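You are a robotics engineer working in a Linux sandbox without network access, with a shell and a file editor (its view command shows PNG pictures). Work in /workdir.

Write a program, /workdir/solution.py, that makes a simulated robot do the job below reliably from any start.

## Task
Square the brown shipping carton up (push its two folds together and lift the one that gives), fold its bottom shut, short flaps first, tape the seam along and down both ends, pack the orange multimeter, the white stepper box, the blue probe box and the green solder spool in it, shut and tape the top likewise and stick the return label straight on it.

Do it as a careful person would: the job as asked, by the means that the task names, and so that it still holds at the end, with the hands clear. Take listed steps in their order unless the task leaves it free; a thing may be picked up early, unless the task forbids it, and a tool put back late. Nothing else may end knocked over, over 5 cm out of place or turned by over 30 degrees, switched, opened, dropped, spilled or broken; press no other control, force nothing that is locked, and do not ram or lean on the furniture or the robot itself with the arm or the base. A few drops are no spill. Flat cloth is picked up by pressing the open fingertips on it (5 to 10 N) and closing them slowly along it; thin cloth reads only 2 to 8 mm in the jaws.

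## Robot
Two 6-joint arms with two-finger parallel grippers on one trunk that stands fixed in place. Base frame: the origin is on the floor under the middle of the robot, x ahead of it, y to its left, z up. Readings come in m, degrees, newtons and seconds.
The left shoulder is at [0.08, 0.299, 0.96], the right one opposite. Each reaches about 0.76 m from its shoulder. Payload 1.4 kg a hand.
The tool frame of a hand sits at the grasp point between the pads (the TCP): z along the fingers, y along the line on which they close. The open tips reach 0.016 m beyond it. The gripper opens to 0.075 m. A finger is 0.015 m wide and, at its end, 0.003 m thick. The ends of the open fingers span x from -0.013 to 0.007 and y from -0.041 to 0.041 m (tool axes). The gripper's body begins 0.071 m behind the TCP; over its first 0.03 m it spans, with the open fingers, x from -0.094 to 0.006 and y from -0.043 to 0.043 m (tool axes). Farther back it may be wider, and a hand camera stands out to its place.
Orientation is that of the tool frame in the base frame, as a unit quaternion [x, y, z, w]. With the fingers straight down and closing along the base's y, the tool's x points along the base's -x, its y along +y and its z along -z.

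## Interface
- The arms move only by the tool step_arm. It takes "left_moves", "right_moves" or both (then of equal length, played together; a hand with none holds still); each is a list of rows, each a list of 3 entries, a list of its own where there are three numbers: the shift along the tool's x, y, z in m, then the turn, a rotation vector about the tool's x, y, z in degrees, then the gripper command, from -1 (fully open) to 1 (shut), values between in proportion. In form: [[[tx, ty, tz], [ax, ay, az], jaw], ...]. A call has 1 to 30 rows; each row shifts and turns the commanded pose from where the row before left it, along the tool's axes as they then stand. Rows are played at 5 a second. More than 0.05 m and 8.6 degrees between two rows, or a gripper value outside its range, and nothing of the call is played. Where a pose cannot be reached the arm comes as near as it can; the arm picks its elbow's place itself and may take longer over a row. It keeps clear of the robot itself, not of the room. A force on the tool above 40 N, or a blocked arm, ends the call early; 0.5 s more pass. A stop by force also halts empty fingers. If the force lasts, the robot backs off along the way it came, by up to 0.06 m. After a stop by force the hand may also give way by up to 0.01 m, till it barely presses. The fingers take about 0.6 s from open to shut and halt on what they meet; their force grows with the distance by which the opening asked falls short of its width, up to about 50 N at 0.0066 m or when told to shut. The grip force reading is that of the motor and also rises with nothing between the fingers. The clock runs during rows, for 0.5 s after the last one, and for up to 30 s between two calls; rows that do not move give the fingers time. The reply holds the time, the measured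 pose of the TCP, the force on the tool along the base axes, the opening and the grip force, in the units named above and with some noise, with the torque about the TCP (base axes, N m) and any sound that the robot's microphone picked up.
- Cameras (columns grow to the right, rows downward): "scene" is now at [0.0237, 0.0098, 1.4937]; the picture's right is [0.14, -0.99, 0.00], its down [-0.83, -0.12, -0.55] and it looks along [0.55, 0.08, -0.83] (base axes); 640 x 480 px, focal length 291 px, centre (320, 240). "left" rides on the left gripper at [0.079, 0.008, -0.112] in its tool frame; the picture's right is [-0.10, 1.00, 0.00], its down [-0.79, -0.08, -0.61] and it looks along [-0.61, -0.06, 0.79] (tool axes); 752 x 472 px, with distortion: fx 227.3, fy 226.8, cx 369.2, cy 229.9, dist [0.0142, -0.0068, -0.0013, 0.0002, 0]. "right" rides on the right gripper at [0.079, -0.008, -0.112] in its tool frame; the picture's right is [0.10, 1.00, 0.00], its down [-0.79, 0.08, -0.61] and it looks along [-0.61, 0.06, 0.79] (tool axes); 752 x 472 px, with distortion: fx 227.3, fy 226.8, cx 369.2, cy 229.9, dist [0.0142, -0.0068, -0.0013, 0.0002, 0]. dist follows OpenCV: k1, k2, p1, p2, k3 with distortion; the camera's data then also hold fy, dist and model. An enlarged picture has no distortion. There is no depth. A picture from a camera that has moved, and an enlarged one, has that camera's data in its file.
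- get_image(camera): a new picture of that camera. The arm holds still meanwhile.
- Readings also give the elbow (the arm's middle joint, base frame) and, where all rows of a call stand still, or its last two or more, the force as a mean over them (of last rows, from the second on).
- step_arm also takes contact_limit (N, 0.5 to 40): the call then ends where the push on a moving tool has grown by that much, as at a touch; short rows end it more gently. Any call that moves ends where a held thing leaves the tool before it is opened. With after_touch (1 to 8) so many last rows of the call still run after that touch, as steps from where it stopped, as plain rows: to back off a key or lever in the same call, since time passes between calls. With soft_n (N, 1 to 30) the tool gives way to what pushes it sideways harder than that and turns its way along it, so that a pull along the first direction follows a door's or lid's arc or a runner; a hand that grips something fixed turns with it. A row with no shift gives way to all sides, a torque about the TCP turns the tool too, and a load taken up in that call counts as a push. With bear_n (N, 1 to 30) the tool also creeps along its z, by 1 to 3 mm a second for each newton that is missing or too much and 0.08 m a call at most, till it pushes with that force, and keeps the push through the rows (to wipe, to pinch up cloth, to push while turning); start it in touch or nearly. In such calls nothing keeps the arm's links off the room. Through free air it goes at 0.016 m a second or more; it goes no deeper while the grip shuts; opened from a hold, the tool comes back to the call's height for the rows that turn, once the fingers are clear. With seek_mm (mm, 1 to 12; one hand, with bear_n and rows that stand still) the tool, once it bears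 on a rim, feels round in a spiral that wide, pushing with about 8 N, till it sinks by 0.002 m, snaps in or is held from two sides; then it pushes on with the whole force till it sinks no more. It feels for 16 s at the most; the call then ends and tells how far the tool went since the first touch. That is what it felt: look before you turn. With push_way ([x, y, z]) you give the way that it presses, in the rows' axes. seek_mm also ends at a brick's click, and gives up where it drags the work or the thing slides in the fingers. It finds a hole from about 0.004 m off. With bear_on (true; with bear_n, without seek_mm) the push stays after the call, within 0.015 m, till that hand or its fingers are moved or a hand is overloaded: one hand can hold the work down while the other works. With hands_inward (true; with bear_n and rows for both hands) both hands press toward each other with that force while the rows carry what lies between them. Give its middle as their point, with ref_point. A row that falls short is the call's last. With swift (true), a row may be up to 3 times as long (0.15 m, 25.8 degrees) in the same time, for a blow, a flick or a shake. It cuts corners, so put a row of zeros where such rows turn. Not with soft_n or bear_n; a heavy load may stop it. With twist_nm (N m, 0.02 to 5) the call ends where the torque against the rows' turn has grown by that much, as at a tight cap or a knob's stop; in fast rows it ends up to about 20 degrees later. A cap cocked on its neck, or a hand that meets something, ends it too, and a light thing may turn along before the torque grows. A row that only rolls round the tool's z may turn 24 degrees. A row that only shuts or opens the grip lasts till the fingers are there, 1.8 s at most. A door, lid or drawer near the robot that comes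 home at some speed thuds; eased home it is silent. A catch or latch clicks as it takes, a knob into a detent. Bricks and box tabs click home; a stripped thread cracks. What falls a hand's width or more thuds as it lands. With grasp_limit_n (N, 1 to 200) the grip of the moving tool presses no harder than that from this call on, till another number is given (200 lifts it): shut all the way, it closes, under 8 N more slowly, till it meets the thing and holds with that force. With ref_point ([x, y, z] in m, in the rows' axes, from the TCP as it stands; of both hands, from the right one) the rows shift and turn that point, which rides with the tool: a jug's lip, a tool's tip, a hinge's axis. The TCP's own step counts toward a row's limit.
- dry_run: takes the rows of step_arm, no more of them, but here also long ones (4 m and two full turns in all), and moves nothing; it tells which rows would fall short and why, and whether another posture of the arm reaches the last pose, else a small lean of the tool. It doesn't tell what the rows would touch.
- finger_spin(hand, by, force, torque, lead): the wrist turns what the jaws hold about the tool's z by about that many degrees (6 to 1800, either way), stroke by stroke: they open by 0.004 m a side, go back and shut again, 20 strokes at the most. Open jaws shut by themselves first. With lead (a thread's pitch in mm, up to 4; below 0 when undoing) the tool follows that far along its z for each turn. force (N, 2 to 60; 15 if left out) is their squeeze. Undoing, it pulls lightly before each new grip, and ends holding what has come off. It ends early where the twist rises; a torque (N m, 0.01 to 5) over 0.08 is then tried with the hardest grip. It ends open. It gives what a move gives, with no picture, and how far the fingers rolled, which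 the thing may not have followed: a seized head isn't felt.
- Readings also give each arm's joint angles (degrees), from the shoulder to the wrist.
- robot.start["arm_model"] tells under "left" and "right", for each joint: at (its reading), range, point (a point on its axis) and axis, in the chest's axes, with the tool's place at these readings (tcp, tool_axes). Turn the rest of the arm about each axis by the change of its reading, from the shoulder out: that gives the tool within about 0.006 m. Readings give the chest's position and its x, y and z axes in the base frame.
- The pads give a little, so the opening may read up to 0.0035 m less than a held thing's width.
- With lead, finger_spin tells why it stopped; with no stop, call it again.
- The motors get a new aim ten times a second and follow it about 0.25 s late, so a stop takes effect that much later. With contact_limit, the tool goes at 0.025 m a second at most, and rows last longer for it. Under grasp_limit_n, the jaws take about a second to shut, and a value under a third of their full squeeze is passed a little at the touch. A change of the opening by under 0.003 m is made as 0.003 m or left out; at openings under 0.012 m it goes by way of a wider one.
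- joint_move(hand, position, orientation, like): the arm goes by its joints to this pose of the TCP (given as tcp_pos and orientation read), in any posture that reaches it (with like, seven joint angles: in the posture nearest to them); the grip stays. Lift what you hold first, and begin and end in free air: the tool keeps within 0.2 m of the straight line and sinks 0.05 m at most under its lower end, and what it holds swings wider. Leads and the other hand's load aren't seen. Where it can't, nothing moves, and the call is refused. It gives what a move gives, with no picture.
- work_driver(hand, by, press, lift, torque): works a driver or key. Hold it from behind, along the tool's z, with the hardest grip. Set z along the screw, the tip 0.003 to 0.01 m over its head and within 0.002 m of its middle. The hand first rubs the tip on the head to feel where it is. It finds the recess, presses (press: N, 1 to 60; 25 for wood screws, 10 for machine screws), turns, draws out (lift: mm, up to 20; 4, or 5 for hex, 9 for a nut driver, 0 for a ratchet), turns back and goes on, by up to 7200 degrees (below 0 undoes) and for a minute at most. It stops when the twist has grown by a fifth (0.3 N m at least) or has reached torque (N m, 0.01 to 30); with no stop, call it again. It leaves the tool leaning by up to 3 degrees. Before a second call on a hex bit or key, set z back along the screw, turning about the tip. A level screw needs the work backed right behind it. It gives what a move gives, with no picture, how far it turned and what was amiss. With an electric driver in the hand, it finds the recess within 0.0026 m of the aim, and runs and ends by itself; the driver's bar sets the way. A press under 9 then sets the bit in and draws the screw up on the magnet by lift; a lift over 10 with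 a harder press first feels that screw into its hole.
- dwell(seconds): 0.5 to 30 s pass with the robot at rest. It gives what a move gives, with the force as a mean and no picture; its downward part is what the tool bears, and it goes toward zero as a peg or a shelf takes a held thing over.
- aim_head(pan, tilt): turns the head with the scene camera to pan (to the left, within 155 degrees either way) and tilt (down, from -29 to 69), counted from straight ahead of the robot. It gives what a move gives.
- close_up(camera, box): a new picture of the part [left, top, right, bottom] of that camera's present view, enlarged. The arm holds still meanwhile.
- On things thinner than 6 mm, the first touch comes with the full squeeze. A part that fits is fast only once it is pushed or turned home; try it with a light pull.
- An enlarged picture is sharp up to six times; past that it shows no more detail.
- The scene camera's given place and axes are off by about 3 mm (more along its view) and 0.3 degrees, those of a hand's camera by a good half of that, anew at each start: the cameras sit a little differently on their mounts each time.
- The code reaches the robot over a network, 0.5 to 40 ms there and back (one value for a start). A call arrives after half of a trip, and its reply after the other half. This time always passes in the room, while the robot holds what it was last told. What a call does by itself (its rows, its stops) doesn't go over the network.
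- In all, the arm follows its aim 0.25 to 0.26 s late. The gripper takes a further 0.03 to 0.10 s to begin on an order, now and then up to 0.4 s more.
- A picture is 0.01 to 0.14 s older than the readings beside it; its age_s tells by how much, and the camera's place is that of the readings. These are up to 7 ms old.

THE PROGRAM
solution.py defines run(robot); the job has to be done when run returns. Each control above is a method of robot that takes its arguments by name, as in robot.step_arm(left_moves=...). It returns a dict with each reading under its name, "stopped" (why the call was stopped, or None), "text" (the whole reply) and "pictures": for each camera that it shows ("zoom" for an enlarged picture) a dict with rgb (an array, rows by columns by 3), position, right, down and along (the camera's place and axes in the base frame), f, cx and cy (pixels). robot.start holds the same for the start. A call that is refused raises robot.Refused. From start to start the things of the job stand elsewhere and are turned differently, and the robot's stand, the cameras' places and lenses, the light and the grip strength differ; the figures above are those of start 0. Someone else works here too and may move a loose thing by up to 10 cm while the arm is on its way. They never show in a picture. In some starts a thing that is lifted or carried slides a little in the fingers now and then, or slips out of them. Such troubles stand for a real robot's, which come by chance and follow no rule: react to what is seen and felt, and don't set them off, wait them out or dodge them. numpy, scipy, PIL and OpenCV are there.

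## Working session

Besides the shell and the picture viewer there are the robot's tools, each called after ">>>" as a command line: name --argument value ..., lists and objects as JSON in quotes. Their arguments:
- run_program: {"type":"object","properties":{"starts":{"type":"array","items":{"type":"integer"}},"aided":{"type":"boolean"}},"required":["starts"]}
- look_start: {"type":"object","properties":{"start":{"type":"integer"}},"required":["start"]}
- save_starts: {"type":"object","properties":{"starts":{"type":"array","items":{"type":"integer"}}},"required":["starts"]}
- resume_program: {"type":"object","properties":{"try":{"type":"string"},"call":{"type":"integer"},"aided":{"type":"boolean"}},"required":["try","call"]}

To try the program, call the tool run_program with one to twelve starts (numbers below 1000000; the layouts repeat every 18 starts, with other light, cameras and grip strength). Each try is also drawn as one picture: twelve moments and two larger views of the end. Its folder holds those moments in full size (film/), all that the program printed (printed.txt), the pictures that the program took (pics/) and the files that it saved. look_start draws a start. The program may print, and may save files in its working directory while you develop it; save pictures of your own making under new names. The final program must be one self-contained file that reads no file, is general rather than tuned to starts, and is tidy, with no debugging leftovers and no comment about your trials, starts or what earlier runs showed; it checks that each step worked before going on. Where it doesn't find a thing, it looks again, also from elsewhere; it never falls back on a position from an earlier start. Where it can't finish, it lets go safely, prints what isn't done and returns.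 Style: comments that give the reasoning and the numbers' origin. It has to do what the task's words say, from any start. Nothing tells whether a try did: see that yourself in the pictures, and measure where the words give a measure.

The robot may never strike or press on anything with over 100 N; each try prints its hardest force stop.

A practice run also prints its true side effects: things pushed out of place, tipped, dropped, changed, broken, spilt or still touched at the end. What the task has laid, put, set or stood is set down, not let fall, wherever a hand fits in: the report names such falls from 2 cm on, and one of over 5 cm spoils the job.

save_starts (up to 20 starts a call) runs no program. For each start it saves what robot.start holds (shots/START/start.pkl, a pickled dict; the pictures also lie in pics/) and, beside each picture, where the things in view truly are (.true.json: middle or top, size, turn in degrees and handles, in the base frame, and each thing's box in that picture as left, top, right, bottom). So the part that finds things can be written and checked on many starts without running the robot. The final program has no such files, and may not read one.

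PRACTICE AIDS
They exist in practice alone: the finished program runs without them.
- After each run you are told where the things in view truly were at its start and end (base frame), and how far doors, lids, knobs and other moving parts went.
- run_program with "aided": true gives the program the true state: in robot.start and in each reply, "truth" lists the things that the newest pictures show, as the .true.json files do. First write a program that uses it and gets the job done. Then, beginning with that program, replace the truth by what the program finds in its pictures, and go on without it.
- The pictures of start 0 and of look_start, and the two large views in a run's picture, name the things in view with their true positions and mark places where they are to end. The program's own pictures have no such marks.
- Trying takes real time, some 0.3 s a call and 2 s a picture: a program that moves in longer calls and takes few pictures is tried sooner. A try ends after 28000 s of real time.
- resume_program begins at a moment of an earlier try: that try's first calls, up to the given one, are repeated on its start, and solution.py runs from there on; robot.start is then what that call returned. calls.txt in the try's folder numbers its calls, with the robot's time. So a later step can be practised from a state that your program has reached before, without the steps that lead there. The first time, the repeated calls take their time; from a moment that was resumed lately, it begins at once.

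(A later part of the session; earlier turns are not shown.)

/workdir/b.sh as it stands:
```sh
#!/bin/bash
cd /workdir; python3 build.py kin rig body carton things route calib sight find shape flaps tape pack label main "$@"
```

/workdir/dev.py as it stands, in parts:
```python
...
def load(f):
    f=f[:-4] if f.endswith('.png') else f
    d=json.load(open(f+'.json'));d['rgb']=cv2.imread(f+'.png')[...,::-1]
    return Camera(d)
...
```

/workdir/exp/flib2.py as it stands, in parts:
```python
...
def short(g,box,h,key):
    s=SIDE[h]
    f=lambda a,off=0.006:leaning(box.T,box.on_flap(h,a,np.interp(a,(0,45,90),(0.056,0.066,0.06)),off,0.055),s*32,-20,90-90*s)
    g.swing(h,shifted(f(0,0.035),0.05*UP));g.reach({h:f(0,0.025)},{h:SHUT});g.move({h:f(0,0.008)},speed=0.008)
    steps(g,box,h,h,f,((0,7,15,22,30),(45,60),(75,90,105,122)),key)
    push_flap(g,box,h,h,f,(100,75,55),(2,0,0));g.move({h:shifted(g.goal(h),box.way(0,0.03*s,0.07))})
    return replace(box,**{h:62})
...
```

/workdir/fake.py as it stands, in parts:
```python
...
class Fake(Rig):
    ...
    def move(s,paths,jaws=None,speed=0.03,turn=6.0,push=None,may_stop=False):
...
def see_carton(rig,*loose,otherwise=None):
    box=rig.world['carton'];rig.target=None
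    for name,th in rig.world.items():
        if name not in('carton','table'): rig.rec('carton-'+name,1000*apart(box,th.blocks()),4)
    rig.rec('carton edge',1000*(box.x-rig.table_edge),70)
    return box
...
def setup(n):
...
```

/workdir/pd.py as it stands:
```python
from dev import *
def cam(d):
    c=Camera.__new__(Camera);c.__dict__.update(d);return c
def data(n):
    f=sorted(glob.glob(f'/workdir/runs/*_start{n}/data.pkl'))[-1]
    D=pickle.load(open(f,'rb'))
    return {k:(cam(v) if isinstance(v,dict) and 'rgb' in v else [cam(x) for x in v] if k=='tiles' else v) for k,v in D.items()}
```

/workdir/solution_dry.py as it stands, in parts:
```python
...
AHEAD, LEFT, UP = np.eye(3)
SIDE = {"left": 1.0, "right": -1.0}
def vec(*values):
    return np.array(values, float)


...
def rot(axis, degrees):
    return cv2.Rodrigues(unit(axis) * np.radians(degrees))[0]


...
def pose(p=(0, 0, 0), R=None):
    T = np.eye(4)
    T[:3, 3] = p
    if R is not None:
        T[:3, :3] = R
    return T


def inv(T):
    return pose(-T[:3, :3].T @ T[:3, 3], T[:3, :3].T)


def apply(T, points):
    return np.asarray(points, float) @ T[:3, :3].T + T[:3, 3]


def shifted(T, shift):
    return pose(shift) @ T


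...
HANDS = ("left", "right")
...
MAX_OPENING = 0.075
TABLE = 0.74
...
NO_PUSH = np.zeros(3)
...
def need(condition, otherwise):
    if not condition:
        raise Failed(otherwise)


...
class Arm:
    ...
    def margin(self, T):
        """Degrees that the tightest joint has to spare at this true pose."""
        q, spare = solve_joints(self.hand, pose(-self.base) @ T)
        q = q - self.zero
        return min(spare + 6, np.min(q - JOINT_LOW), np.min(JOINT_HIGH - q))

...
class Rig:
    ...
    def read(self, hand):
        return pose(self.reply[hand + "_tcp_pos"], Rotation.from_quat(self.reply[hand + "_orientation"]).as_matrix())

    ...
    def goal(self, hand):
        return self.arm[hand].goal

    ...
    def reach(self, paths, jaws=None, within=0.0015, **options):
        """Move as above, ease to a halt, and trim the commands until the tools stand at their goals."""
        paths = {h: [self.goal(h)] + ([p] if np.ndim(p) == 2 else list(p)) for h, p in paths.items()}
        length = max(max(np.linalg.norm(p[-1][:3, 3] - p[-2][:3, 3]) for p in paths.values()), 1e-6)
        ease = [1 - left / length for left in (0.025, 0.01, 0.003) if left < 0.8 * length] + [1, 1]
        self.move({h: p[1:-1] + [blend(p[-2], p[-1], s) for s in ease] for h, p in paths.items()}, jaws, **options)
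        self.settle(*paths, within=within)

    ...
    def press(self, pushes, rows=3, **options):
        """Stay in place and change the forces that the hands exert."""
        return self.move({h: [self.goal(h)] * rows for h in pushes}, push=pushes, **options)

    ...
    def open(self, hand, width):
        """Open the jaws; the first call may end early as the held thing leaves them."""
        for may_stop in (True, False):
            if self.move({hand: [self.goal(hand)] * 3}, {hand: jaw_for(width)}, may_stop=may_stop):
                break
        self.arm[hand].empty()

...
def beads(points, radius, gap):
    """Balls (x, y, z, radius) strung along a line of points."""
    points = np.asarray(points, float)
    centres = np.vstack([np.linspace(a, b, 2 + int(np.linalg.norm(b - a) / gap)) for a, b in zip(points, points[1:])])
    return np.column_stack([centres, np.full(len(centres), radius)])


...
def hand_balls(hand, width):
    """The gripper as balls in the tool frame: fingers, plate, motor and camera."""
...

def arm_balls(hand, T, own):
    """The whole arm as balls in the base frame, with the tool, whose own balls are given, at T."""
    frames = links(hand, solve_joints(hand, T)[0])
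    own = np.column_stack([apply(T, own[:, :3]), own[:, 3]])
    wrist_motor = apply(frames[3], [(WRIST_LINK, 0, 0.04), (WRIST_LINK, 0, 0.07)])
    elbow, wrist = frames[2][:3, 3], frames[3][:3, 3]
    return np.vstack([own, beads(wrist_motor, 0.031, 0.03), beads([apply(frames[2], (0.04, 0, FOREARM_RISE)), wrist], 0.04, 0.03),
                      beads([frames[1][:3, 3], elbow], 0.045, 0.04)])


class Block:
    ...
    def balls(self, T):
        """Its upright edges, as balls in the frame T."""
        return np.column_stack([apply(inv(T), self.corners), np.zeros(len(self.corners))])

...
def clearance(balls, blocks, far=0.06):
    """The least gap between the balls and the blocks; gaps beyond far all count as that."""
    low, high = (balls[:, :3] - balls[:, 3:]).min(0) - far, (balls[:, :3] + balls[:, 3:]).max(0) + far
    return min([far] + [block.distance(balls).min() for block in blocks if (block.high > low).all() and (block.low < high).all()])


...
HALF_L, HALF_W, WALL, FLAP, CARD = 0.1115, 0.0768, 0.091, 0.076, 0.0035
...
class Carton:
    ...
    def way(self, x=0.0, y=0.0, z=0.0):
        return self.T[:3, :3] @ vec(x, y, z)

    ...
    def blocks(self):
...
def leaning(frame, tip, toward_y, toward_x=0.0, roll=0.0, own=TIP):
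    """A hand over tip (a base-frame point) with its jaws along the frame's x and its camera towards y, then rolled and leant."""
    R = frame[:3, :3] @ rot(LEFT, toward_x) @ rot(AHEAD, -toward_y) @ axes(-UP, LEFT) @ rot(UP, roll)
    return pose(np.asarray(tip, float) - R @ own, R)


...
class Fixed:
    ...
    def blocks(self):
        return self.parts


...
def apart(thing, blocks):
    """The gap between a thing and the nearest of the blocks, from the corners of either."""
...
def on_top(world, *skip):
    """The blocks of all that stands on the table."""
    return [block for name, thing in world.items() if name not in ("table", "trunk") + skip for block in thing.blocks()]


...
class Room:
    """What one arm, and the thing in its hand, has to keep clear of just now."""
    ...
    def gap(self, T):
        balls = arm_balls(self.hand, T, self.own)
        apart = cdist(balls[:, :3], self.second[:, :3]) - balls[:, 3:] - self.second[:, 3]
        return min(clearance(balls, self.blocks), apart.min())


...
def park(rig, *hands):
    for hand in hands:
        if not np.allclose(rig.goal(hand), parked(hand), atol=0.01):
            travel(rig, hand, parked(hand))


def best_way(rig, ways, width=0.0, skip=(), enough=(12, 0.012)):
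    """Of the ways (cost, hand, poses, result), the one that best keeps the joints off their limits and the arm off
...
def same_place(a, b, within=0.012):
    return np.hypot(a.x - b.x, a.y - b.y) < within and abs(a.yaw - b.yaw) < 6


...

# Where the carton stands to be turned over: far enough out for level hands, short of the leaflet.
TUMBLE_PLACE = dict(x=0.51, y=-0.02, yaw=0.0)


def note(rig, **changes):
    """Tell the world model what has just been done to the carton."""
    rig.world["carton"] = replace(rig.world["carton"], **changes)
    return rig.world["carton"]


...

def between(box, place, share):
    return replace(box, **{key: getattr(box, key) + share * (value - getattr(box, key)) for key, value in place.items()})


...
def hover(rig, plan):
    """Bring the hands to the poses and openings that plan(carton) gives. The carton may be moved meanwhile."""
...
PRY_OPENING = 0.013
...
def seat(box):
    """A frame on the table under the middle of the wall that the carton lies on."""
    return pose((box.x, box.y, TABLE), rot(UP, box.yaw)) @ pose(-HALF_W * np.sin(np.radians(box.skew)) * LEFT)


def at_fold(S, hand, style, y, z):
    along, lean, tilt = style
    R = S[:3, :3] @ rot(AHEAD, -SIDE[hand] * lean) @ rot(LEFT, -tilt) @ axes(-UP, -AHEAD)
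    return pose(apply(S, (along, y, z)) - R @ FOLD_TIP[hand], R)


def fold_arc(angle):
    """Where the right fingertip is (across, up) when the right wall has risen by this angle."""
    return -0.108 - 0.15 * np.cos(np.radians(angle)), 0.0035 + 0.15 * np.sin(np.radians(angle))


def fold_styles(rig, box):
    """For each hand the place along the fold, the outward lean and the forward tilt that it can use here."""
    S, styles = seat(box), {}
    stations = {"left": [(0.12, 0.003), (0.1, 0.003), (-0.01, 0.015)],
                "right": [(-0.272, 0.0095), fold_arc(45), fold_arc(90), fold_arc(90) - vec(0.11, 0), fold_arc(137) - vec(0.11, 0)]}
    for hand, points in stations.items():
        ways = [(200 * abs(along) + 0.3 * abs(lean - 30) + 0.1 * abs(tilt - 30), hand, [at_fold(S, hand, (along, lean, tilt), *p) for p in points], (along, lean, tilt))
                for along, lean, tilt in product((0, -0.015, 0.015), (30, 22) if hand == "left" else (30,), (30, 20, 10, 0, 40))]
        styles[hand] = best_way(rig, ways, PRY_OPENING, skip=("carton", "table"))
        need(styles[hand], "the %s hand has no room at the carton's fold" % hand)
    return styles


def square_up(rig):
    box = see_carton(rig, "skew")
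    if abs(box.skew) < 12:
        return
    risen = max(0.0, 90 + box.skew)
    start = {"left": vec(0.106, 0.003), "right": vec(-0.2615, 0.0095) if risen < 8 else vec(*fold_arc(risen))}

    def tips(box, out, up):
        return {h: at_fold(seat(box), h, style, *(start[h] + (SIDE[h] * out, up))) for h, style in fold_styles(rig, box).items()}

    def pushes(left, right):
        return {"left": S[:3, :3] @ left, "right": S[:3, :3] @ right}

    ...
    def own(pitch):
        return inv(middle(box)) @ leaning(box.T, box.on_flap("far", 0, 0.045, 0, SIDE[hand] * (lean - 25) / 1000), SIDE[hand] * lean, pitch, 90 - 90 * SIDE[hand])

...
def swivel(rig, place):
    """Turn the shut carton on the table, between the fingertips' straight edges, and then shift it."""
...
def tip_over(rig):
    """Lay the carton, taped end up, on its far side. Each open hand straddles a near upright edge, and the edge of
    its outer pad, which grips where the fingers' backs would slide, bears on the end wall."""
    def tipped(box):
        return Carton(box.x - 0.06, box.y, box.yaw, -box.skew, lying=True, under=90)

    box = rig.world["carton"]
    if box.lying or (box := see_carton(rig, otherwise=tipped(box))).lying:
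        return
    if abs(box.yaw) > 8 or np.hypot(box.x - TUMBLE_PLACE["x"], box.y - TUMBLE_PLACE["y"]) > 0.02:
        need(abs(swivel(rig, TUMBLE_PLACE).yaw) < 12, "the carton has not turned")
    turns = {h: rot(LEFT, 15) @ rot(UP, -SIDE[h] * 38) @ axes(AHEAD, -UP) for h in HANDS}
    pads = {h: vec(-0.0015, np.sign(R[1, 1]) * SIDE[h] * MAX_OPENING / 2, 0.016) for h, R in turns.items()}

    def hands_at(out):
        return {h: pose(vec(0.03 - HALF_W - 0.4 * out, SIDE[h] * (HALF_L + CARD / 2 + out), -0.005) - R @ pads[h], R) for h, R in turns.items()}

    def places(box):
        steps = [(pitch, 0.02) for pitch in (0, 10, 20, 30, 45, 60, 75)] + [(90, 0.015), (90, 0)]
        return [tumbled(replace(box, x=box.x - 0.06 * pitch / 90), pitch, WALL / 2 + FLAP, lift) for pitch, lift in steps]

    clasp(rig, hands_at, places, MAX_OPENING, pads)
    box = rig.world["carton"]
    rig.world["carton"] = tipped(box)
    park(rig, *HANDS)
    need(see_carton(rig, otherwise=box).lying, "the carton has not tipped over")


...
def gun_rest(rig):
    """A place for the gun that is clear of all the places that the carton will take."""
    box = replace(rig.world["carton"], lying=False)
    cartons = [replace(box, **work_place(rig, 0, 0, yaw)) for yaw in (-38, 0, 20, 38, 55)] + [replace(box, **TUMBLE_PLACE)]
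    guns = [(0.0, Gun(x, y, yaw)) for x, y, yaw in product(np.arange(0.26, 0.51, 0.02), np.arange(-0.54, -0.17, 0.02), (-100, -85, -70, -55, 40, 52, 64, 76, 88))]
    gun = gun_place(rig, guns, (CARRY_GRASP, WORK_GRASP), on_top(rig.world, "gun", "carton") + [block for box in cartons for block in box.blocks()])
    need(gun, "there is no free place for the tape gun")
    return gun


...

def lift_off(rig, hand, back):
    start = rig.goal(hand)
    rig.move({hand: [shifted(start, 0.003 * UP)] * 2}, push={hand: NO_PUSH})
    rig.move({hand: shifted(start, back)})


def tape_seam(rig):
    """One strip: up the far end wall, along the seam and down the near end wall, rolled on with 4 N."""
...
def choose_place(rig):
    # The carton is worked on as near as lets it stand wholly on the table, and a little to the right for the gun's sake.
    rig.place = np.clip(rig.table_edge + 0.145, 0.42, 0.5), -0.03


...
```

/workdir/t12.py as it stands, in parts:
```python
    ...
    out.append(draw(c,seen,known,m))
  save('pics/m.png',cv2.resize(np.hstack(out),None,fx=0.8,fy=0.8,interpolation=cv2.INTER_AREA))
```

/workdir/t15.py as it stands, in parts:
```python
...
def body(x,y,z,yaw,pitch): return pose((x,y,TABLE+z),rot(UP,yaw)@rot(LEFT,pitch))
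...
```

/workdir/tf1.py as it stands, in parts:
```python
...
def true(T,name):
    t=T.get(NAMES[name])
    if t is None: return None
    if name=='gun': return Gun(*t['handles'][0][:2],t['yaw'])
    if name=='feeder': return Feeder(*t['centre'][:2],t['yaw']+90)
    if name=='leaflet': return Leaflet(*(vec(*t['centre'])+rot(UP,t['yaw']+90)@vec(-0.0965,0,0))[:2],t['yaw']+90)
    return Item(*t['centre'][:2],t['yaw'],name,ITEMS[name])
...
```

```bash
cd /workdir && ls runs | tail -3 && ls runs/088 | head -30 && tail -3 runs/088/calls.txt | cut -c1-200 && cat mont.py && python3 - <<'E'
import json
d=json.load(open('shots/18/pics/000_scene.true.json')) if False else None
import glob
f=glob.glob('shots/18/**/*.true.json',recursive=True); print(f)
d=json.load(open([x for x in f if 'scene' in x][0]))
for t in (d if isinstance(d,list) else d['things']): print({k:v for k,v in t.items() if k!='box'})
E
```

```text
088_start33
088_start34
088_start35
"""mont.py out cols scale files..."""
import sys,cv2,numpy as np,os
out,cols,sc=sys.argv[1],int(sys.argv[2]),float(sys.argv[3]);fs=sys.argv[4:]
ims=[]
for f in fs:
    im=cv2.imread(f);im=cv2.resize(im,None,fx=sc,fy=sc,interpolation=cv2.INTER_AREA)
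    cv2.putText(im,os.path.basename(f)[:-4],(4,14),0,0.45,(0,255,255),1);ims.append(im)
h=max(i.shape[0] for i in ims);w=max(i.shape[1] for i in ims)
ims=[cv2.copyMakeBorder(i,0,h-i.shape[0],0,w-i.shape[1],0) for i in ims]
while len(ims)%cols: ims.append(np.zeros_like(ims[0]))
cv2.imwrite(out,np.vstack([np.hstack(ims[i:i+cols]) for i in range(0,len(ims),cols)]))
[]ls: cannot access 'runs/088': No such file or directory
tail: cannot open 'runs/088/calls.txt' for reading: No such file or directory
Traceback (most recent call last):
  File "<stdin>", line 5, in <module>
IndexError: list index out of range
```

```bash
cd /workdir && cat fake.py | head -120; cat tm1.py | head -40
```

```text
"""dry run of the whole job on true layouts: python3 fake.py [starts]"""
import sys,time,traceback
from tf1 import true,Still,data,NAMES,np
exec(open('/workdir/solution_dry.py').read(),G:={'__name__':'dry'})
globals().update({k:v for k,v in G.items() if not k.startswith('__')})
import tf1
def conv(t):
    k=type(t).__name__;return G[k](**t.__dict__)
class Fake(Rig):
    quick=False;lim=4
    def __init__(s):
        s.arm={h:Arm(h,parked(h)) for h in HANDS};s.world={};s.gun_home=None;s.w=dict.fromkeys(HANDS,0.075);s.notes={};s.step='';s.offset=np.zeros(3)
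    def at(s,h): return s.goal(h)
    def width(s,h): return s.w[h]
    def miss(s,h): return np.zeros(3)
    def settle(s,*a,**k): pass
    def rec(s,key,v,lim):
        if v<lim:
            f=[x.name+str(x.lineno) for x in traceback.extract_stack() if x.filename=='<string>' and x.name not in('reach','press','open','attempt','<lambda>')]
            k=(s.step,'/'.join(f[-2:]),key);s.notes[k]=min(v,s.notes.get(k,99))
    def move(s,paths,jaws=None,speed=0.03,turn=6.0,push=None,may_stop=False):
        paths={h:[p] if np.ndim(p)==2 else list(p) for h,p in paths.items()}
        for h,j in (jaws or {}).items():
            if j!=s.arm[h].jaw: s.arm[h].jaw=j;s.w[h]=(1-j)*0.0375
        free=any(x.name in('travel','let_go','lift_off') for x in traceback.extract_stack())
        fine,_=s.subdivide({h:[s.goal(h)]+paths[h] for h in paths},0.03,10)
        for i in range(len(next(iter(fine.values())))):
            for h in fine: s.arm[h].goal=s.arm[h].eased(fine[h][i])
            for h in fine:
                T=s.goal(h);m=s.arm[h].margin(fine[h][i]);q=s.arm[h].joints_for(fine[h][i]);j=1+np.argmin(np.minimum(q-JOINT_LOW,JOINT_HIGH-q))
                if not free: s.rec(h[0]+f' J{j}'+('!' if not s.is_free(h) or push and h in push and np.any(push[h]) else ''),m,s.lim if not s.is_free(h) or push else -5)
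                if s.quick: continue
                r=Room(s,h);b=arm_balls(h,T,r.own)
                s.rec(h[0]+' arm',1000*(cdist(b[:,:3],r.second[:,:3])-b[:,3:]-r.second[:,3]).min(),4)
                for name,th in s.world.items():
                    if name not in('carton','table',getattr(s,'target',None)): s.rec(h[0]+' '+name,1000*clearance(b,th.blocks()),3)
        for h in paths:
            if push and h in push: s.arm[h].push=np.reshape(push[h],(-1,3))[-1].astype(float)
        return True
    def shut(s,h):
        s.arm[h].jaw=SHUT;t=getattr(s,'target',None);s.w[h]=ITEMS[t][0] if t in ITEMS else 0.022 if t=='gun' else 0.0 if t=='feeder' else 0.0025;return s.w[h]
def see_carton(rig,*loose,otherwise=None):
    box=rig.world['carton'];rig.target=None
    for name,th in rig.world.items():
        if name not in('carton','table'): rig.rec('carton-'+name,1000*apart(box,th.blocks()),4)
    rig.rec('carton edge',1000*(box.x-rig.table_edge),70)
    return box
def come_over(rig,hand,name,above,width):
    rig.target=None;th=rig.world[name];travel(rig,hand,above(th),jaw_for(width));rig.target=name;return th
_slide=G['slide']
def slide(rig,hand,place):
    box=rig.world['carton']
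    for sh in (0.25,0.5,0.75):
        for name,th in rig.world.items():
            if name not in('carton','table'): rig.rec('slide-'+name,1000*apart(between(box,place,sh),th.blocks()),4)
    return _slide(rig,hand,place)
G.update(see_carton=see_carton,carton_moved=lambda rig:False,find=lambda rig,n:rig.world[n],come_over=come_over,slide=slide,look_round=lambda rig:None,
         see_held_label=lambda rig,*a:np.eye(4),see_held_gun=lambda rig:rig.arm['right'].grasp,label_turn=lambda rig:0.0,tape_seen=lambda rig:True,print=lambda *a:None,in_carton=lambda *a:True)
def setup(n):
    D=data(n);st=Still(D);tf1.survey_table(st);g=Fake();T=D['truth']
    g.overview=G['Camera'].__new__(G['Camera']);g.overview.__dict__.update(D['overview'].__dict__);survey_table(g)
    g.table_edge=round(g.table_edge/0.05)*0.05-0.004
    for name in NAMES:
        t=true(T,name)
        if t is None: t=tf1.spot(st,D['tiles'][1],'leaflet',tf1.Leaflet(0.5,0.02,0),0.27,lambda x,y:tf1.on_table(st,x,y,0.25),15)[0]
        if name=='gun': t.x+=0.004;t.y+=0.003
        t.x-=0.004;g.world[name]=conv(t)
    f=T['brown shipping carton'];c=vec(*f['centre'])+rot(UP,f['yaw']+90)@vec(0,-0.0768,0)
    g.world['carton']=Carton(c[0]-0.004,c[1],f['yaw']+90,-88,lying=True);choose_place(g);return g
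def dry(n,only=None):
    g=setup(n);t0=time.time();out=[]
    for name,step in job():
        g.step=name
        try: step(g)
        except Failed as e:
            out.append(f'  FAILED {name}: {e}');break
    by={}
    for (a,b,c),v in g.notes.items(): by.setdefault(a,[]).append(f'{b}:{c}={v:.0f}')
    return f'{n} edge {g.table_edge:.2f} {time.time()-t0:.0f}s\n'+'\n'.join([f'  {a}: '+', '.join(v) for a,v in by.items()]+out)
if __name__=='__main__':
    from multiprocessing import Pool
    for o in Pool(2).imap(dry,[int(a) for a in sys.argv[1:]] or range(18,36)): print(o,flush=True)
from fake import *
def quick_travel(rig,hand,T,jaw=None,**k):
    rig.arm[hand].goal=rig.arm[hand].eased(T);rig.arm[hand].push=NO_PUSH
    if jaw is not None and jaw!=rig.arm[hand].jaw: rig.arm[hand].jaw=jaw;rig.w[hand]=(1-jaw)*0.0375
G['travel']=quick_travel;G['gun_rest']=lambda rig:Gun(0.36,-0.38,62)
import fake;fake.travel=quick_travel
def margins(place,lim=9):
    g=setup(18);g.quick=True;g.lim=lim;g.place=place
    for k in list(g.world):
        if k in ITEMS: del g.world[k]
    g.world['gun']=Gun(0.36,-0.38,62);g.world['carton']=Carton(place[0]-0.015,place[1]+0.03,0);g.world['leaflet'].x=0.9
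    for name,step in job()[4:]:
        if name.startswith(('pack','put','stick')): continue
        g.step=name[:16]
        try: step(g)
        except Failed as e: print('FAILED',name,e);break
    by={}
    for (a,b,c),v in g.notes.items():
        if ' J' in c: by.setdefault(a,[]).append(f'{b}:{c}={v:.0f}')
    print(place,'\n'+'\n'.join(f'  {a}: '+', '.join(v) for a,v in by.items()))
if __name__=='__main__':
    for p in ((0.445,-0.03),(0.47,-0.03)): margins(p)
```

```bash
cd /workdir && ls runs | tail -22 | tr '\n' ' '; ls runs/088_start35 | head -20; tail -2 runs/088_start35/calls.txt | cut -c1-200; python3 - <<'E'
from pd import data
D=data(18)
for k,t in D['truth'].items(): print({k:v for k,v in t.items() if k not in('box','n')})
E
```

```text
083_start0 084_start0 085_start0 086_start0 087_start18 087_start19 087_start20 087_start21 087_start22 087_start23 087_start24 087_start25 087_start26 088_start27 088_start28 088_start29 088_start30 088_start31 088_start32 088_start33 088_start34 088_start35 calls.txt
ck_cal.pkl
data.pkl
film
film.png
log.txt
pics
printed.txt
solution.py
76 69.0 s close_up
77 69.0 s close_up
{'name': 'orange multimeter', 'centre': [0.372, 0.333, 0.755], 'size': [0.056, 0.11, 0.031], 'yaw': 164.0, 'tilt': 0, 'foot_top_z': [0.74, 0.771]}
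{'name': 'brown shipping carton inside', 'top': [0.447, 0.125, 0.818], 'size': [0.208, 0.138], 'yaw': -90.0}
{'name': 'white stepper box', 'centre': [0.362, 0.445, 0.759], 'size': [0.052, 0.052, 0.038], 'yaw': -40.0, 'tilt': 0, 'foot_top_z': [0.74, 0.778]}
{'name': 'blue probe box', 'centre': [0.495, 0.316, 0.752], 'size': [0.04, 0.07, 0.024], 'yaw': -167.0, 'tilt': 0, 'foot_top_z': [0.74, 0.764]}
{'name': 'green solder spool', 'centre': [0.492, -0.36, 0.754], 'size': [0.052, 0.052, 0.028], 'yaw': -75.0, 'tilt': 0, 'foot_top_z': [0.74, 0.768]}
{'name': 'return label', 'centre': [0.597, 0.36, 0.815], 'size': [0.076, 0.114, 0.0], 'yaw': -90.0, 'tilt': 0, 'foot_top_z': [0.814, 0.816]}
{'name': 'brown shipping carton back bottom flap', 'centre': [0.403, -0.025, 0.751], 'handles': [[0.373, -0.06, 0.751]], 'moves': 'turns', 'axis': [0.0, -1.0, 0.0], 'pivot': [0.441, -0.025, 0.751], 'now': 0.0, 'shut_open': [90.0, 0.0]}
{'name': 'brown shipping carton front bottom flap', 'centre': [0.403, 0.125, 0.742], 'handles': [[0.373, 0.161, 0.742]], 'moves': 'turns', 'axis': [0.0, 1.0, 0.0], 'pivot': [0.441, 0.125, 0.742], 'now': 0.0, 'shut_open': [90.0, 0.0]}
{'name': 'brown shipping carton back wall', 'centre': [0.487, -0.025, 0.751], 'moves': 'turns', 'axis': [-1.0, 0.0, 0.0], 'pivot': [0.487, -0.135, 0.749], 'now': 178.0, 'shut_open': [90.0, 0.0]}
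{'name': 'brown shipping carton left bottom flap', 'centre': [0.407, 0.16, 0.748], 'handles': [[0.377, 0.136, 0.749]], 'moves': 'turns', 'axis': [0.0, -1.0, 0.03], 'pivot': [0.445, 0.16, 0.748], 'now': 0.0, 'shut_open': [90.0, 0.0]}
{'name': 'white sleeve', 'centre': [0.399, 0.664, 0.762], 'size': [0.012, 0.012, 0.024], 'yaw': 90.0, 'tilt': 0, 'foot_top_z': [0.75, 0.774]}
{'name': 'brown shipping carton left wall', 'centre': [0.487, 0.16, 0.748], 'moves': 'turns', 'axis': [-1.0, 0.0, 0.0], 'pivot': [0.487, 0.085, 0.749], 'now': 2.0, 'shut_open': [90.0, 0.0]}
{'name': 'ball castor', 'centre': [0.444, 0.625, 0.765], 'size': [0.026, 0.026, 0.027], 'yaw': -90.0, 'tilt': 0, 'foot_top_z': [0.751, 0.778]}
{'name': 'label feeder', 'centre': [0.623, 0.36, 0.777], 'size': [0.12, 0.118, 0.075], 'yaw': -90.0, 'tilt': 0, 'foot_top_z': [0.74, 0.815]}
{'name': 'brown shipping carton back top flap', 'centre': [0.571, -0.025, 0.751], 'handles': [[0.601, -0.025, 0.751]], 'moves': 'turns', 'axis': [0.0, 1.0, 0.0], 'pivot': [0.533, -0.025, 0.751], 'now': 0.0, 'shut_open': [90.0, 0.0]}
{'name': 'digit tube', 'centre': [0.457, -0.611, 0.778], 'size': [0.019, 0.019, 0.067], 'yaw': -65.0, 'tilt': 0, 'foot_top_z': [0.745, 0.812]}
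{'name': 'red thumb nut', 'centre': [0.358, 0.734, 0.746], 'size': [0.021, 0.021, 0.013], 'yaw': -90.0, 'tilt': 0, 'foot_top_z': [0.74, 0.753]}
{'name': 'lithium cell', 'centre': [0.488, 0.625, 0.759], 'size': [0.065, 0.018, 0.018], 'yaw': -90.0, 'tilt': 0, 'foot_top_z': [0.75, 0.768]}
{'name': 'brown shipping carton', 'centre': [0.487, 0.125, 0.742], 'size': [0.22, 0.091, 0.004], 'yaw': -90.0, 'tilt': 0, 'foot_top_z': [0.74, 0.743]}
{'name': 'brown shipping carton left top flap', 'centre': [0.567, 0.16, 0.748], 'handles': [[0.597, 0.16, 0.748]], 'moves': 'turns', 'axis': [0.0, 1.0, -0.03], 'pivot': [0.529, 0.16, 0.748], 'now': 0.0, 'shut_open': [90.0, 0.0]}
{'name': 'brown shipping carton front top flap', 'centre': [0.571, 0.125, 0.742], 'handles': [[0.601, 0.125, 0.742]], 'moves': 'turns', 'axis': [0.0, -1.0, 0.0], 'pivot': [0.533, 0.125, 0.742], 'now': 0.0, 'shut_open': [90.0, 0.0]}
{'name': 'brown shipping carton right bottom flap', 'centre': [0.407, -0.06, 0.744], 'handles': [[0.377, -0.036, 0.744]], 'moves': 'turns', 'axis': [0.0, 1.0, -0.03], 'pivot': [0.445, -0.06, 0.744], 'now': -0.0, 'shut_open': [90.0, 0.0]}
{'name': 'carton leaflet', 'centre': [0.753, 0.05, 0.873], 'size': [0.42, 0.193, 0.265], 'yaw': -90.0, 'tilt': 0, 'foot_top_z': [0.74, 1.005]}
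{'name': 'blue tape gun', 'centre': [0.511, -0.261, 0.769], 'size': [0.307, 0.125, 0.058], 'yaw': 10.0, 'tilt': 0, 'foot_top_z': [0.74, 0.798], 'handles': [[0.422, -0.294, 0.769]]}
{'name': 'tube rack', 'centre': [0.483, -0.565, 0.748], 'size': [0.136, 0.092, 0.017], 'yaw': -90.0, 'tilt': 0, 'foot_top_z': [0.74, 0.757]}
{'name': 'brown shipping carton right wall', 'centre': [0.487, -0.06, 0.744], 'moves': 'turns', 'axis': [-1.0, 0.0, 0.0], 'pivot': [0.487, 0.015, 0.743], 'now': 2.0, 'shut_open': [90.0, 0.0]}
{'name': 'brown shipping carton right top flap', 'centre': [0.567, -0.06, 0.744], 'handles': [[0.597, -0.06, 0.744]], 'moves': 'turns', 'axis': [0.0, -1.0, 0.03], 'pivot': [0.529, -0.06, 0.744], 'now': -0.0, 'shut_open': [90.0, 0.0]}
```

```bash
cd /workdir && python3 - <<'E'
import re
p='src/shape.py';s=open(p).read()
s=s.replace('''# Where the carton stands to be turned over: far enough out for level hands, short of the leaflet.
TUMBLE_PLACE = dict(x=0.51, y=-0.02, yaw=0.0)


def note''','''
def note''')
s=s.replace('''def between(box''','''def tumble_place(rig):
    """Where the carton is turned over: far enough out for level hands, short of the leaflet."""
    return dict(x=min(0.51, rig.world["leaflet"].x - 0.095), y=-0.02, yaw=0.0)


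def between(box''',1)
s=s.replace('''    if abs(box.yaw) > 8 or np.hypot(box.x - TUMBLE_PLACE["x"], box.y - TUMBLE_PLACE["y"]) > 0.02:
        need(abs(swivel(rig, TUMBLE_PLACE).yaw) < 12, "the carton has not turned")''','''    if not same_place(box, replace(box, **tumble_place(rig)), 0.02):
        need(abs(swivel(rig, tumble_place(rig)).yaw) < 12, "the carton has not turned")''')
s=s.replace('''def square_up(rig):
    box = see_carton(rig, "skew")
    if abs(box.skew) < 12:
        return
''','''def flat_place(rig):
    """Where the flat carton is best squared: straight, in the middle of the arms' reach, with room beside both folds."""
    box, others = rig.world["carton"], on_top(rig.world, "carton")
    rooms = {hand: Room(rig, hand, PRY_OPENING, ("carton", "table")) for hand in HANDS}
    tightest = min(0.006, apart(box, others))

    def cost(place):
        moved = replace(box, **place)
        gaps = [rooms[h].gap(at_fold(seat(moved), h, (0, 30, 30), y, 0.003)) for h, y in (("left", 0.12), ("right", -0.275))] + [apart(moved, others)]
        scrape = tightest - min(apart(between(box, place, share), others) for share in (0.15, 0.3, 0.6))
        return 1000 * (sum(max(0, 0.02 - gap) for gap in gaps) + 3 * max(0, scrape)) + 150 * abs(moved.x - 0.48) + 40 * abs(moved.y - 0.04) + 0.3 * abs(moved.yaw)

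    return min((dict(x=x, y=y, yaw=yaw) for x, y, yaw in product(np.arange(0.435, 0.5, 0.015), np.arange(-0.05, 0.14, 0.015), (0, -8, 8))), key=cost)


def drag_flat(rig):
    """Pull the flat carton into place under the edges of the open pads, which grip it better than the table does."""
    def fingers(box, hand, lean, tilt, z=0.0):
        frame = pose((box.x, box.y, TABLE + 3 * CARD + z), rot(UP, box.yaw))
        return leaning(frame @ pose(R=rot(UP, 90)), apply(frame, (-0.02, 0.03 * SIDE[hand], 0)), lean, SIDE[hand] * tilt, own=vec(0.004, 0, 0.016))

    for _ in range(3):
        box, place = rig.world["carton"], flat_place(rig)
        if same_place(box, replace(box, **place), 0.012):
            break
        ways = [(0.2 * abs(lean - 25) + 0.5 * tilt, hand, [fingers(b, hand, lean, tilt) for b in (box, replace(box, **place))], (hand, lean, tilt))
                for hand, lean, tilt in product(HANDS, (15, 25, 35), (0,))]
        style = best_way(rig, ways, MAX_OPENING, skip=("carton", "table"))
        need(style, "no hand reaches the flat carton")
        hand = style[0]
        box = hover(rig, lambda box: {hand: (fingers(box, *style, 0.05), MAX_OPENING)})
        rig.reach({hand: fingers(box, *style, 0.012)})
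        rig.move({hand: [fingers(box, *style)] * 3}, speed=0.005, push={hand: -6 * UP})
        # Friction takes some 3 N, by which the soft arm would fall short.
        shift = vec(place["x"] - box.x, place["y"] - box.y, 0)
        pull = 3 * shift / max(0.02, np.linalg.norm(shift)) - 6 * UP
        rig.move({hand: [fingers(between(box, place, share), *style) for share in (0.1, 0.4, 0.7, 1, 1)]}, speed=0.008, turn=3, push={hand: [pull] * 5})
        rig.press({hand: -2 * UP})
        lift_off(rig, hand, 0.05 * UP)
        note(rig, **place)
        park(rig, hand)
        see_carton(rig, "skew", otherwise=box)


def square_up(rig):
    box = see_carton(rig, "skew")
    if abs(box.skew) < 12:
        return
    if box.skew < -80:
        drag_flat(rig)
        box = rig.world["carton"]
''')
s=s.replace('''def slide(rig''','''def lift_off(rig, hand, back):
    start = rig.goal(hand)
    rig.move({hand: [shifted(start, 0.003 * UP)] * 2}, push={hand: NO_PUSH})
    rig.move({hand: shifted(start, back)})


def slide(rig''',1)
open(p,'w').write(s)
p='src/tape.py';s=open(p).read()
s=s.replace('''def lift_off(rig, hand, back):
    start = rig.goal(hand)
    rig.move({hand: [shifted(start, 0.003 * UP)] * 2}, push={hand: NO_PUSH})
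    rig.move({hand: shifted(start, back)})


''','').replace('**TUMBLE_PLACE','**tumble_place(rig)')
open(p,'w').write(s)
p='src/main.py';s=open(p).read()
s=s.replace('np.clip(rig.table_edge + 0.145, 0.42, 0.5)','np.clip(rig.table_edge + 0.125, 0.445, 0.475)')
open(p,'w').write(s)
E
cat > tm2.py <<'E'
from fake import *
def one(n):
    g=setup(n);t0=time.time();b=g.world['carton'];p=flat_place(g);t=time.time()-t0
    m=replace(b,**p);oth=on_top(g.world,'carton')
    rooms={h:Room(g,h,PRY_OPENING,("carton","table")) for h in HANDS}
    gaps=[rooms[h].gap(at_fold(seat(m), h, (0, 30, 30), y, 0.003)) for h, y in (("left", 0.12), ("right", -0.275))]+[apart(m,oth),apart(b,oth)]+[min(apart(between(b,p,s),oth) for s in np.linspace(0,1,11))]
    try: st=fold_styles(g,m)
    except Failed as e: st=e
    return f"{n} e{g.table_edge:.2f} ({b.x:.3f} {b.y:.3f} {b.yaw:.0f}) -> ({m.x:.3f} {m.y:.3f} {m.yaw:.0f}) gaps {np.round(np.array(gaps)*1000)} {list(st.values()) if isinstance(st,dict) else st} {t:.1f}s"
from multiprocessing import Pool
for o in Pool(2).imap(one,range(18,36)): print(o,flush=True)
E
OUT=solution_dry.py ./b.sh && OMP_NUM_THREADS=1 OPENBLAS_NUM_THREADS=1 python3 tm2.py
```

```text
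18 e0.30 (0.483 0.048 0) -> (0.450 0.040 -8) gaps [15. 20. 30. 40. 30.] [(0, 30, 30), (0, 30, 30)] 2.4s
19 e0.25 (0.412 -0.052 10) -> (0.435 -0.035 -8) gaps [-16.  20.  26.  45.  26.] the left hand has no room at the carton's fold 2.4s
20 e0.30 (0.483 0.048 0) -> (0.435 0.070 0) gaps [20. 20. 40. 48. 40.] [(0, 30, 30), (0, 30, 30)] 2.3s
21 e0.35 (0.513 -0.078 22) -> (0.480 0.070 0) gaps [20. 20. -0.  0. -4.] [(0, 30, 20), (0, 30, 30)] 2.4s
22 e0.30 (0.480 0.053 12) -> (0.465 0.085 -8) gaps [20. 20. 22.  5.  5.] [(0, 30, 30), (0, 30, 30)] 2.4s
23 e0.25 (0.341 -0.064 4) -> (0.435 -0.050 -8) gaps [-2.  7. 20. 39. 20.] [(0, 22, 40), (0, 30, 30)] 2.4s
24 e0.30 (0.483 -0.002 0) -> (0.435 -0.035 0) gaps [ 9. 12. 20. 24. 20.] [(0, 22, 30), (0, 30, 30)] 2.4s
25 e0.25 (0.433 -0.002 0) -> (0.435 -0.020 -8) gaps [ 4.  6. 22. 19. 19.] [(0, 22, 30), (0, 30, 40)] 2.5s
26 e0.25 (0.392 0.026 -1) -> (0.435 0.040 0) gaps [ 20. -18.  23.  26.  23.] the right hand has no room at the carton's fold 2.5s
27 e0.30 (0.466 0.054 3) -> (0.450 0.040 8) gaps [20. 20. 26. 15. 15.] [(0, 30, 30), (0, 30, 30)] 2.4s
28 e0.35 (0.512 -0.020 1) -> (0.435 -0.020 0) gaps [19. 20. 36. 31. 31.] [(0, 30, 30), (0, 30, 30)] 2.4s
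29 e0.25 (0.391 -0.047 3) -> (0.435 -0.020 -8) gaps [ 8. 13. 19. 10. 10.] [(0, 30, 20), (0, 30, 30)] 2.5s
30 e0.30 (0.435 -0.046 -19) -> (0.465 -0.005 -8) gaps [19. 19. 17. 41. 17.] [(0, 30, 30), (0, 30, 30)] 2.5s
31 e0.35 (0.533 0.098 0) -> (0.480 0.100 0) gaps [20. 20. 55. 38. 38.] [(0, 30, 30), (0, 30, 30)] 2.4s
32 e0.35 (0.496 -0.105 10) -> (0.480 -0.050 0) gaps [-5. 20. 17. 50. 17.] the left hand has no room at the carton's fold 2.5s
33 e0.35 (0.476 0.008 13) -> (0.480 0.025 0) gaps [20. 19. 30. 28. 28.] [(0, 30, 30), (0, 30, 30)] 2.4s
34 e0.30 (0.442 -0.029 15) -> (0.465 -0.020 -8) gaps [ 7. 20. 26. 46. 26.] [(0, 22, 30), (0, 30, 30)] 2.6s
35 e0.25 (0.374 0.108 3) -> (0.435 0.115 0) gaps [10. 20. 32. 60. 32.] [(0, 30, 40), (0, 30, 30)] 2.4s
```

```bash
cd /workdir && cat > tm3.py <<'E'
from fake import *
import cv2
def draw(g,extra=()):
    im=np.full((300,520,3),255,np.uint8);P=lambda p:np.column_stack([260-p[:,1]*400,330-p[:,0]*400]).astype(np.int32)
    cv2.rectangle(im,tuple(P(np.array([[g.table_edge,g.table_sides[0]]]))[0].tolist()),tuple(P(np.array([[0.82,g.table_sides[1]]]))[0].tolist()),(230,230,230),-1)
    col={'carton':(80,150,200),'gun':(255,0,0),'feeder':(0,0,0),'multimeter':(0,120,255),'stepper box':(120,120,120),'probe box':(255,150,0),'spool':(0,160,0),'leaflet':(200,0,200),'trunk':(0,0,150)}
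    for name,th in list(g.world.items())+list(extra):
        if name in col or name=='x':
            for b in th.blocks(): cv2.polylines(im,[cv2.convexHull(P(b.corners))],True,col.get(name,(0,0,255)),1)
    for y in(0.3,-0.3): cv2.circle(im,tuple(P(np.array([[0.08,y]]))[0].tolist()),4,(0,0,0),-1)
    return im
if __name__=='__main__':
    ims=[]
    for n in map(int,sys.argv[1:]):
        im=draw(setup(n));cv2.putText(im,str(n),(5,20),0,0.6,(0,0,0));ims.append(im)
    while len(ims)%3: ims.append(0*ims[0])
    cv2.imwrite('pics/m.png',np.vstack([np.hstack(ims[i:i+3]) for i in range(0,len(ims),3)]))
E
python3 tm3.py 19 23 25 26 29 32 21 24 35
```

```text
(no output)
```

View /workdir/pics/m.png

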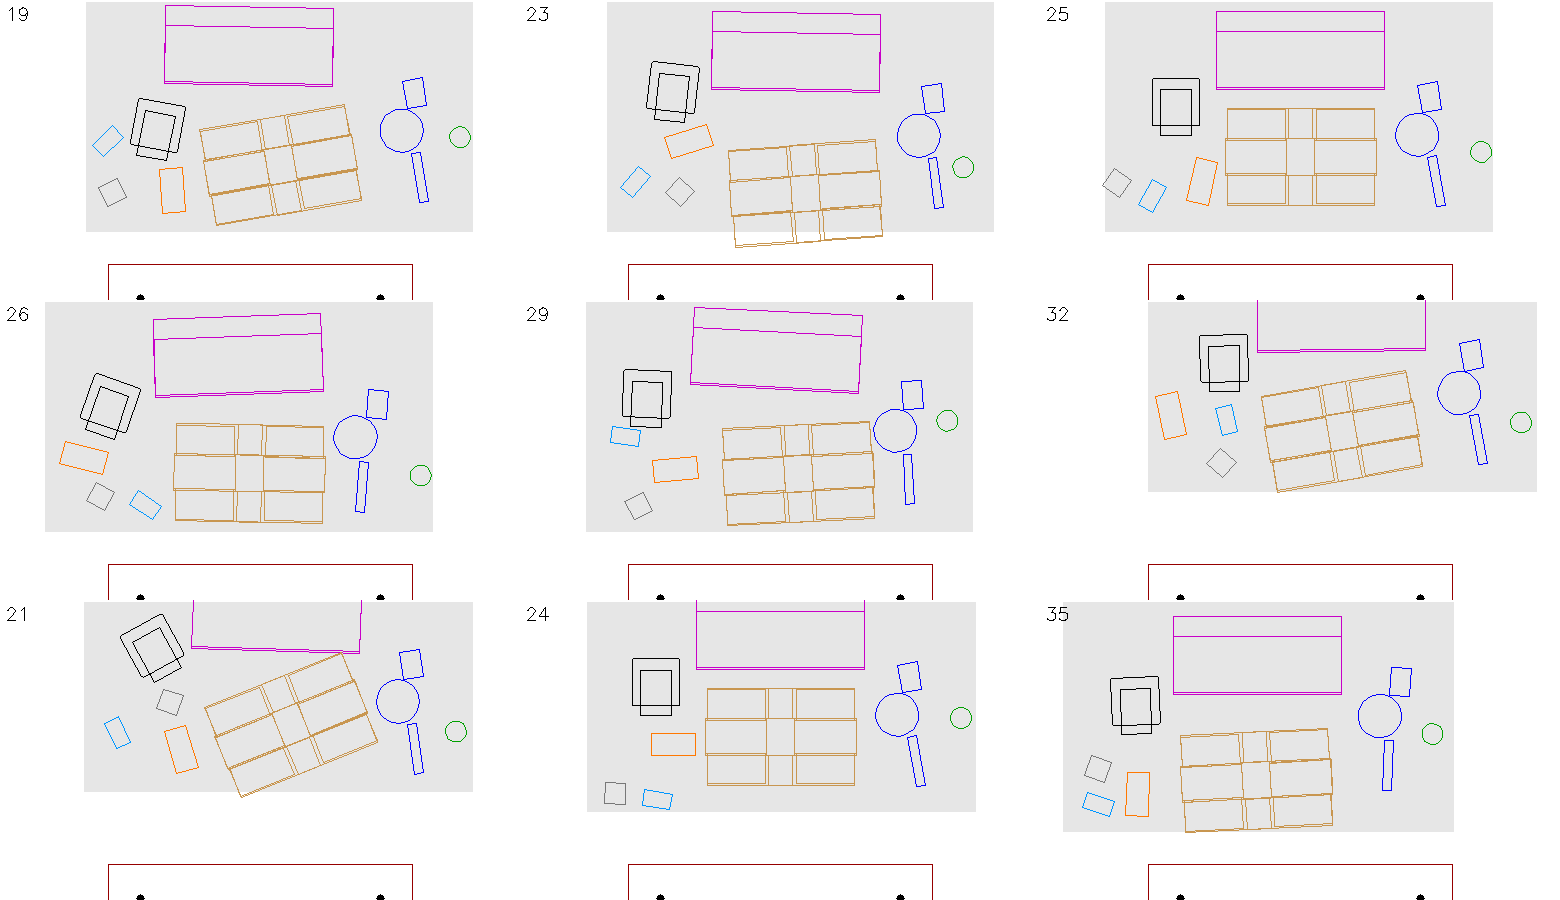

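```bash
cd /workdir && python3 - <<'E'
p='src/shape.py';s=open(p).read()
a=s.index('def fold_styles');b=s.index('def drag_flat')
s=s[:a]+'''def fold_ways(box, hand):
    """The hand's ways to work at its fold: the place along the fold, its outward lean and its forward tilt."""
    stations = {"left": [(0.112, 0.003), (0.1, 0.003), (-0.01, 0.015)],
                "right": [(-0.268, 0.0095), fold_arc(45), fold_arc(90), fold_arc(90) - vec(0.11, 0), fold_arc(137) - vec(0.11, 0)]}[hand]
    return [(200 * abs(along) + 0.4 * abs(lean - 30) + 0.1 * abs(tilt - 30), hand, [at_fold(seat(box), hand, (along, lean, tilt), *p) for p in stations], (along, lean, tilt))
            for along, lean, tilt in product((0, -0.02), (30, 23), (30, 20, 40, 48))]


def fold_styles(rig, box):
    styles = {hand: best_way(rig, fold_ways(box, hand), PRY_OPENING, skip=("carton", "table")) for hand in HANDS}
    need(all(styles.values()), "there is no room at the carton's folds")
    return styles


def flat_place(rig):
    """Where the flat carton is best squared: straight, in the middle of the arms' reach, with room beside both folds."""
    box, others = rig.world["carton"], on_top(rig.world, "carton")
    tightest = min(0.006, apart(box, others))
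    # The hands keep their poses relative to the carton wherever it lies.
    hands = [[(cost, np.pad(apply(inv(seat(box)) @ poses[0], hand_balls(hand, PRY_OPENING)[:, :3]), ((0, 0), (0, 1))) + hand_balls(hand, PRY_OPENING) * (0, 0, 0, 1))
              for cost, _, poses, _ in sorted(fold_ways(box, hand), key=lambda way: way[0])] for hand in HANDS]
    best = (np.inf, None)
    places = [(150 * abs(x - 0.48) + 40 * abs(y - 0.04) + 0.3 * abs(yaw), dict(x=x, y=y, yaw=yaw))
              for x, y, yaw in product(np.arange(0.42, 0.5, 0.015), np.arange(-0.07, 0.16, 0.0125), (0, -8, 8, -15, 15))]
    for cost, place in sorted(places, key=lambda pair: pair[0]):
        moved = replace(box, **place)
        cost += 1000 * max(0, 0.02 - apart(moved, others))
        for ways in hands:
            if cost < best[0]:
                cost += min(extra + 1000 * max(0, 0.016 - clearance(moved_balls(seat(moved), balls), others)) for extra, balls in ways)
        if cost < best[0]:
            cost += 3000 * max(0, tightest - min(apart(between(box, place, share), others) for share in (0.15, 0.3, 0.6)))
            best = min(best, (cost, place), key=lambda pair: pair[0])
    return best[1]


'''+s[b:]
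s=s.replace('''np.pad(apply(inv(seat(box)) @ poses[0], hand_balls(hand, PRY_OPENING)[:, :3]), ((0, 0), (0, 1))) + hand_balls(hand, PRY_OPENING) * (0, 0, 0, 1))
              for cost, _, poses, _ in sorted(fold_ways(box, hand), key=lambda way: way[0])] for hand in HANDS]''','''moved_balls(inv(seat(box)) @ poses[0], hand_balls(hand, PRY_OPENING))) for cost, _, poses, _ in fold_ways(box, hand)] for hand in HANDS]''')
open(p,'w').write(s)
p='src/body.py';s=open(p).read()
s=s.replace('''def arm_balls''','''def moved_balls(T, balls):
    return np.column_stack([apply(T, balls[:, :3]), balls[:, 3]])


def arm_balls''').replace('''    own = np.column_stack([apply(T, own[:, :3]), own[:, 3]])
''','').replace("np.vstack([own, beads(wrist_motor","np.vstack([moved_balls(T, own), beads(wrist_motor")
open(p,'w').write(s)
E
cat > tm2.py <<'E'
from fake import *
def one(n):
    g=setup(n);t0=time.time();b=g.world['carton'];p=flat_place(g);t=time.time()-t0
    m=replace(b,**p);oth=on_top(g.world,'carton')
    rooms={h:Room(g,h,PRY_OPENING,("carton","table")) for h in HANDS}
    gaps=[apart(m,oth),apart(b,oth)]+[min(apart(between(b,p,s),oth) for s in np.linspace(0,1,11))]
    try:
        st=fold_styles(g,m);P={h:[w[2] for w in fold_ways(m,h) if w[3]==st[h]][0] for h in HANDS}
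        st=[(st[h],round(1000*min(rooms[h].gap(T) for T in P[h])),round(min(g.arm[h].margin(T) for T in P[h]))) for h in HANDS]
    except Failed as e: st=e
    return f"{n} e{g.table_edge:.2f} ({b.x:.3f} {b.y:.3f} {b.yaw:.0f}) -> ({m.x:.3f} {m.y:.3f} {m.yaw:.0f}) gaps {np.round(np.array(gaps)*1000)} {st} {t:.1f}s"
from multiprocessing import Pool
for o in Pool(2).imap(one,range(18,36)): print(o,flush=True)
E
OUT=solution_dry.py ./b.sh && OMP_NUM_THREADS=1 OPENBLAS_NUM_THREADS=1 python3 tm2.py
```

```text
18 e0.30 (0.483 0.048 0) -> (0.465 0.030 0) gaps [35. 40. 35.] [((0, 30, 30), 20, 51), ((0, 30, 48), 19, 34)] 1.7s
19 e0.25 (0.412 -0.052 10) -> (0.420 -0.070 0) gaps [46. 45. 45.] [((0, 30, 40), 11, 32), ((0, 30, 40), 16, 31)] 2.8s
20 e0.30 (0.483 0.048 0) -> (0.465 0.055 0) gaps [52. 48. 48.] [((0, 30, 30), 17, 52), ((0, 30, 40), 17, 41)] 1.6s
21 e0.35 (0.513 -0.078 22) -> (0.480 -0.070 -8) gaps [22.  0.  0.] [((0, 23, 30), 13, 70), ((0, 30, 30), 20, 45)] 1.9s
22 e0.30 (0.480 0.053 12) -> (0.480 0.117 0) gaps [29.  5.  5.] [((0, 30, 30), 20, 55), ((0, 30, 48), 17, 41)] 1.7s
23 e0.25 (0.341 -0.064 4) -> (0.435 -0.070 -8) gaps [20. 39. 20.] [((0, 30, 30), 17, 56), ((0, 30, 40), 20, 24)] 3.6s
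24 e0.30 (0.483 -0.002 0) -> (0.450 -0.033 0) gaps [23. 24. 23.] [((0, 30, 30), 14, 47), ((0, 30, 40), 20, 37)] 1.9s
25 e0.25 (0.433 -0.002 0) -> (0.435 -0.020 -8) gaps [22. 19. 19.] [((0, 30, 30), 10, 54), ((0, 30, 40), 20, 23)] 3.1s
26 e0.25 (0.392 0.026 -1) -> (0.420 0.042 0) gaps [21. 26. 21.] [((0, 30, 30), 20, 40), ((0, 30, 48), 10, 24)] 2.5s
27 e0.30 (0.466 0.054 3) -> (0.480 0.005 0) gaps [34. 15. 15.] [((0, 30, 30), 20, 55), ((0, 30, 30), 15, 55)] 1.6s
28 e0.35 (0.512 -0.020 1) -> (0.480 -0.033 0) gaps [21. 31. 21.] [((0, 30, 30), 16, 55), ((0, 30, 30), 15, 56)] 1.6s
29 e0.25 (0.391 -0.047 3) -> (0.435 -0.020 -8) gaps [19. 10. 10.] [((0, 30, 20), 15, 59), ((0, 30, 30), 17, 32)] 2.6s
30 e0.30 (0.435 -0.046 -19) -> (0.495 0.005 0) gaps [22. 41. 22.] [((0, 30, 30), 16, 59), ((0, 30, 30), 20, 59)] 1.6s
31 e0.35 (0.533 0.098 0) -> (0.480 0.067 0) gaps [23. 38. 23.] [((0, 30, 30), 20, 56), ((0, 30, 30), 20, 56)] 1.5s
32 e0.35 (0.496 -0.105 10) -> (0.480 -0.070 15) gaps [29. 50. 29.] [((0, 30, 30), 12, 39), ((0, 30, 30), 18, 52)] 2.1s
33 e0.35 (0.476 0.008 13) -> (0.480 0.042 0) gaps [48. 28. 28.] [((0, 30, 30), 20, 55), ((0, 30, 30), 20, 55)] 1.5s
34 e0.30 (0.442 -0.029 15) -> (0.480 -0.020 -8) gaps [26. 46. 26.] [((0, 30, 40), 11, 55), ((0, 30, 30), 20, 44)] 1.8s
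35 e0.25 (0.374 0.108 3) -> (0.435 0.092 0) gaps [32. 60. 32.] [((0, 30, 30), 12, 43), ((0, 30, 30), 20, 46)] 2.0s
```

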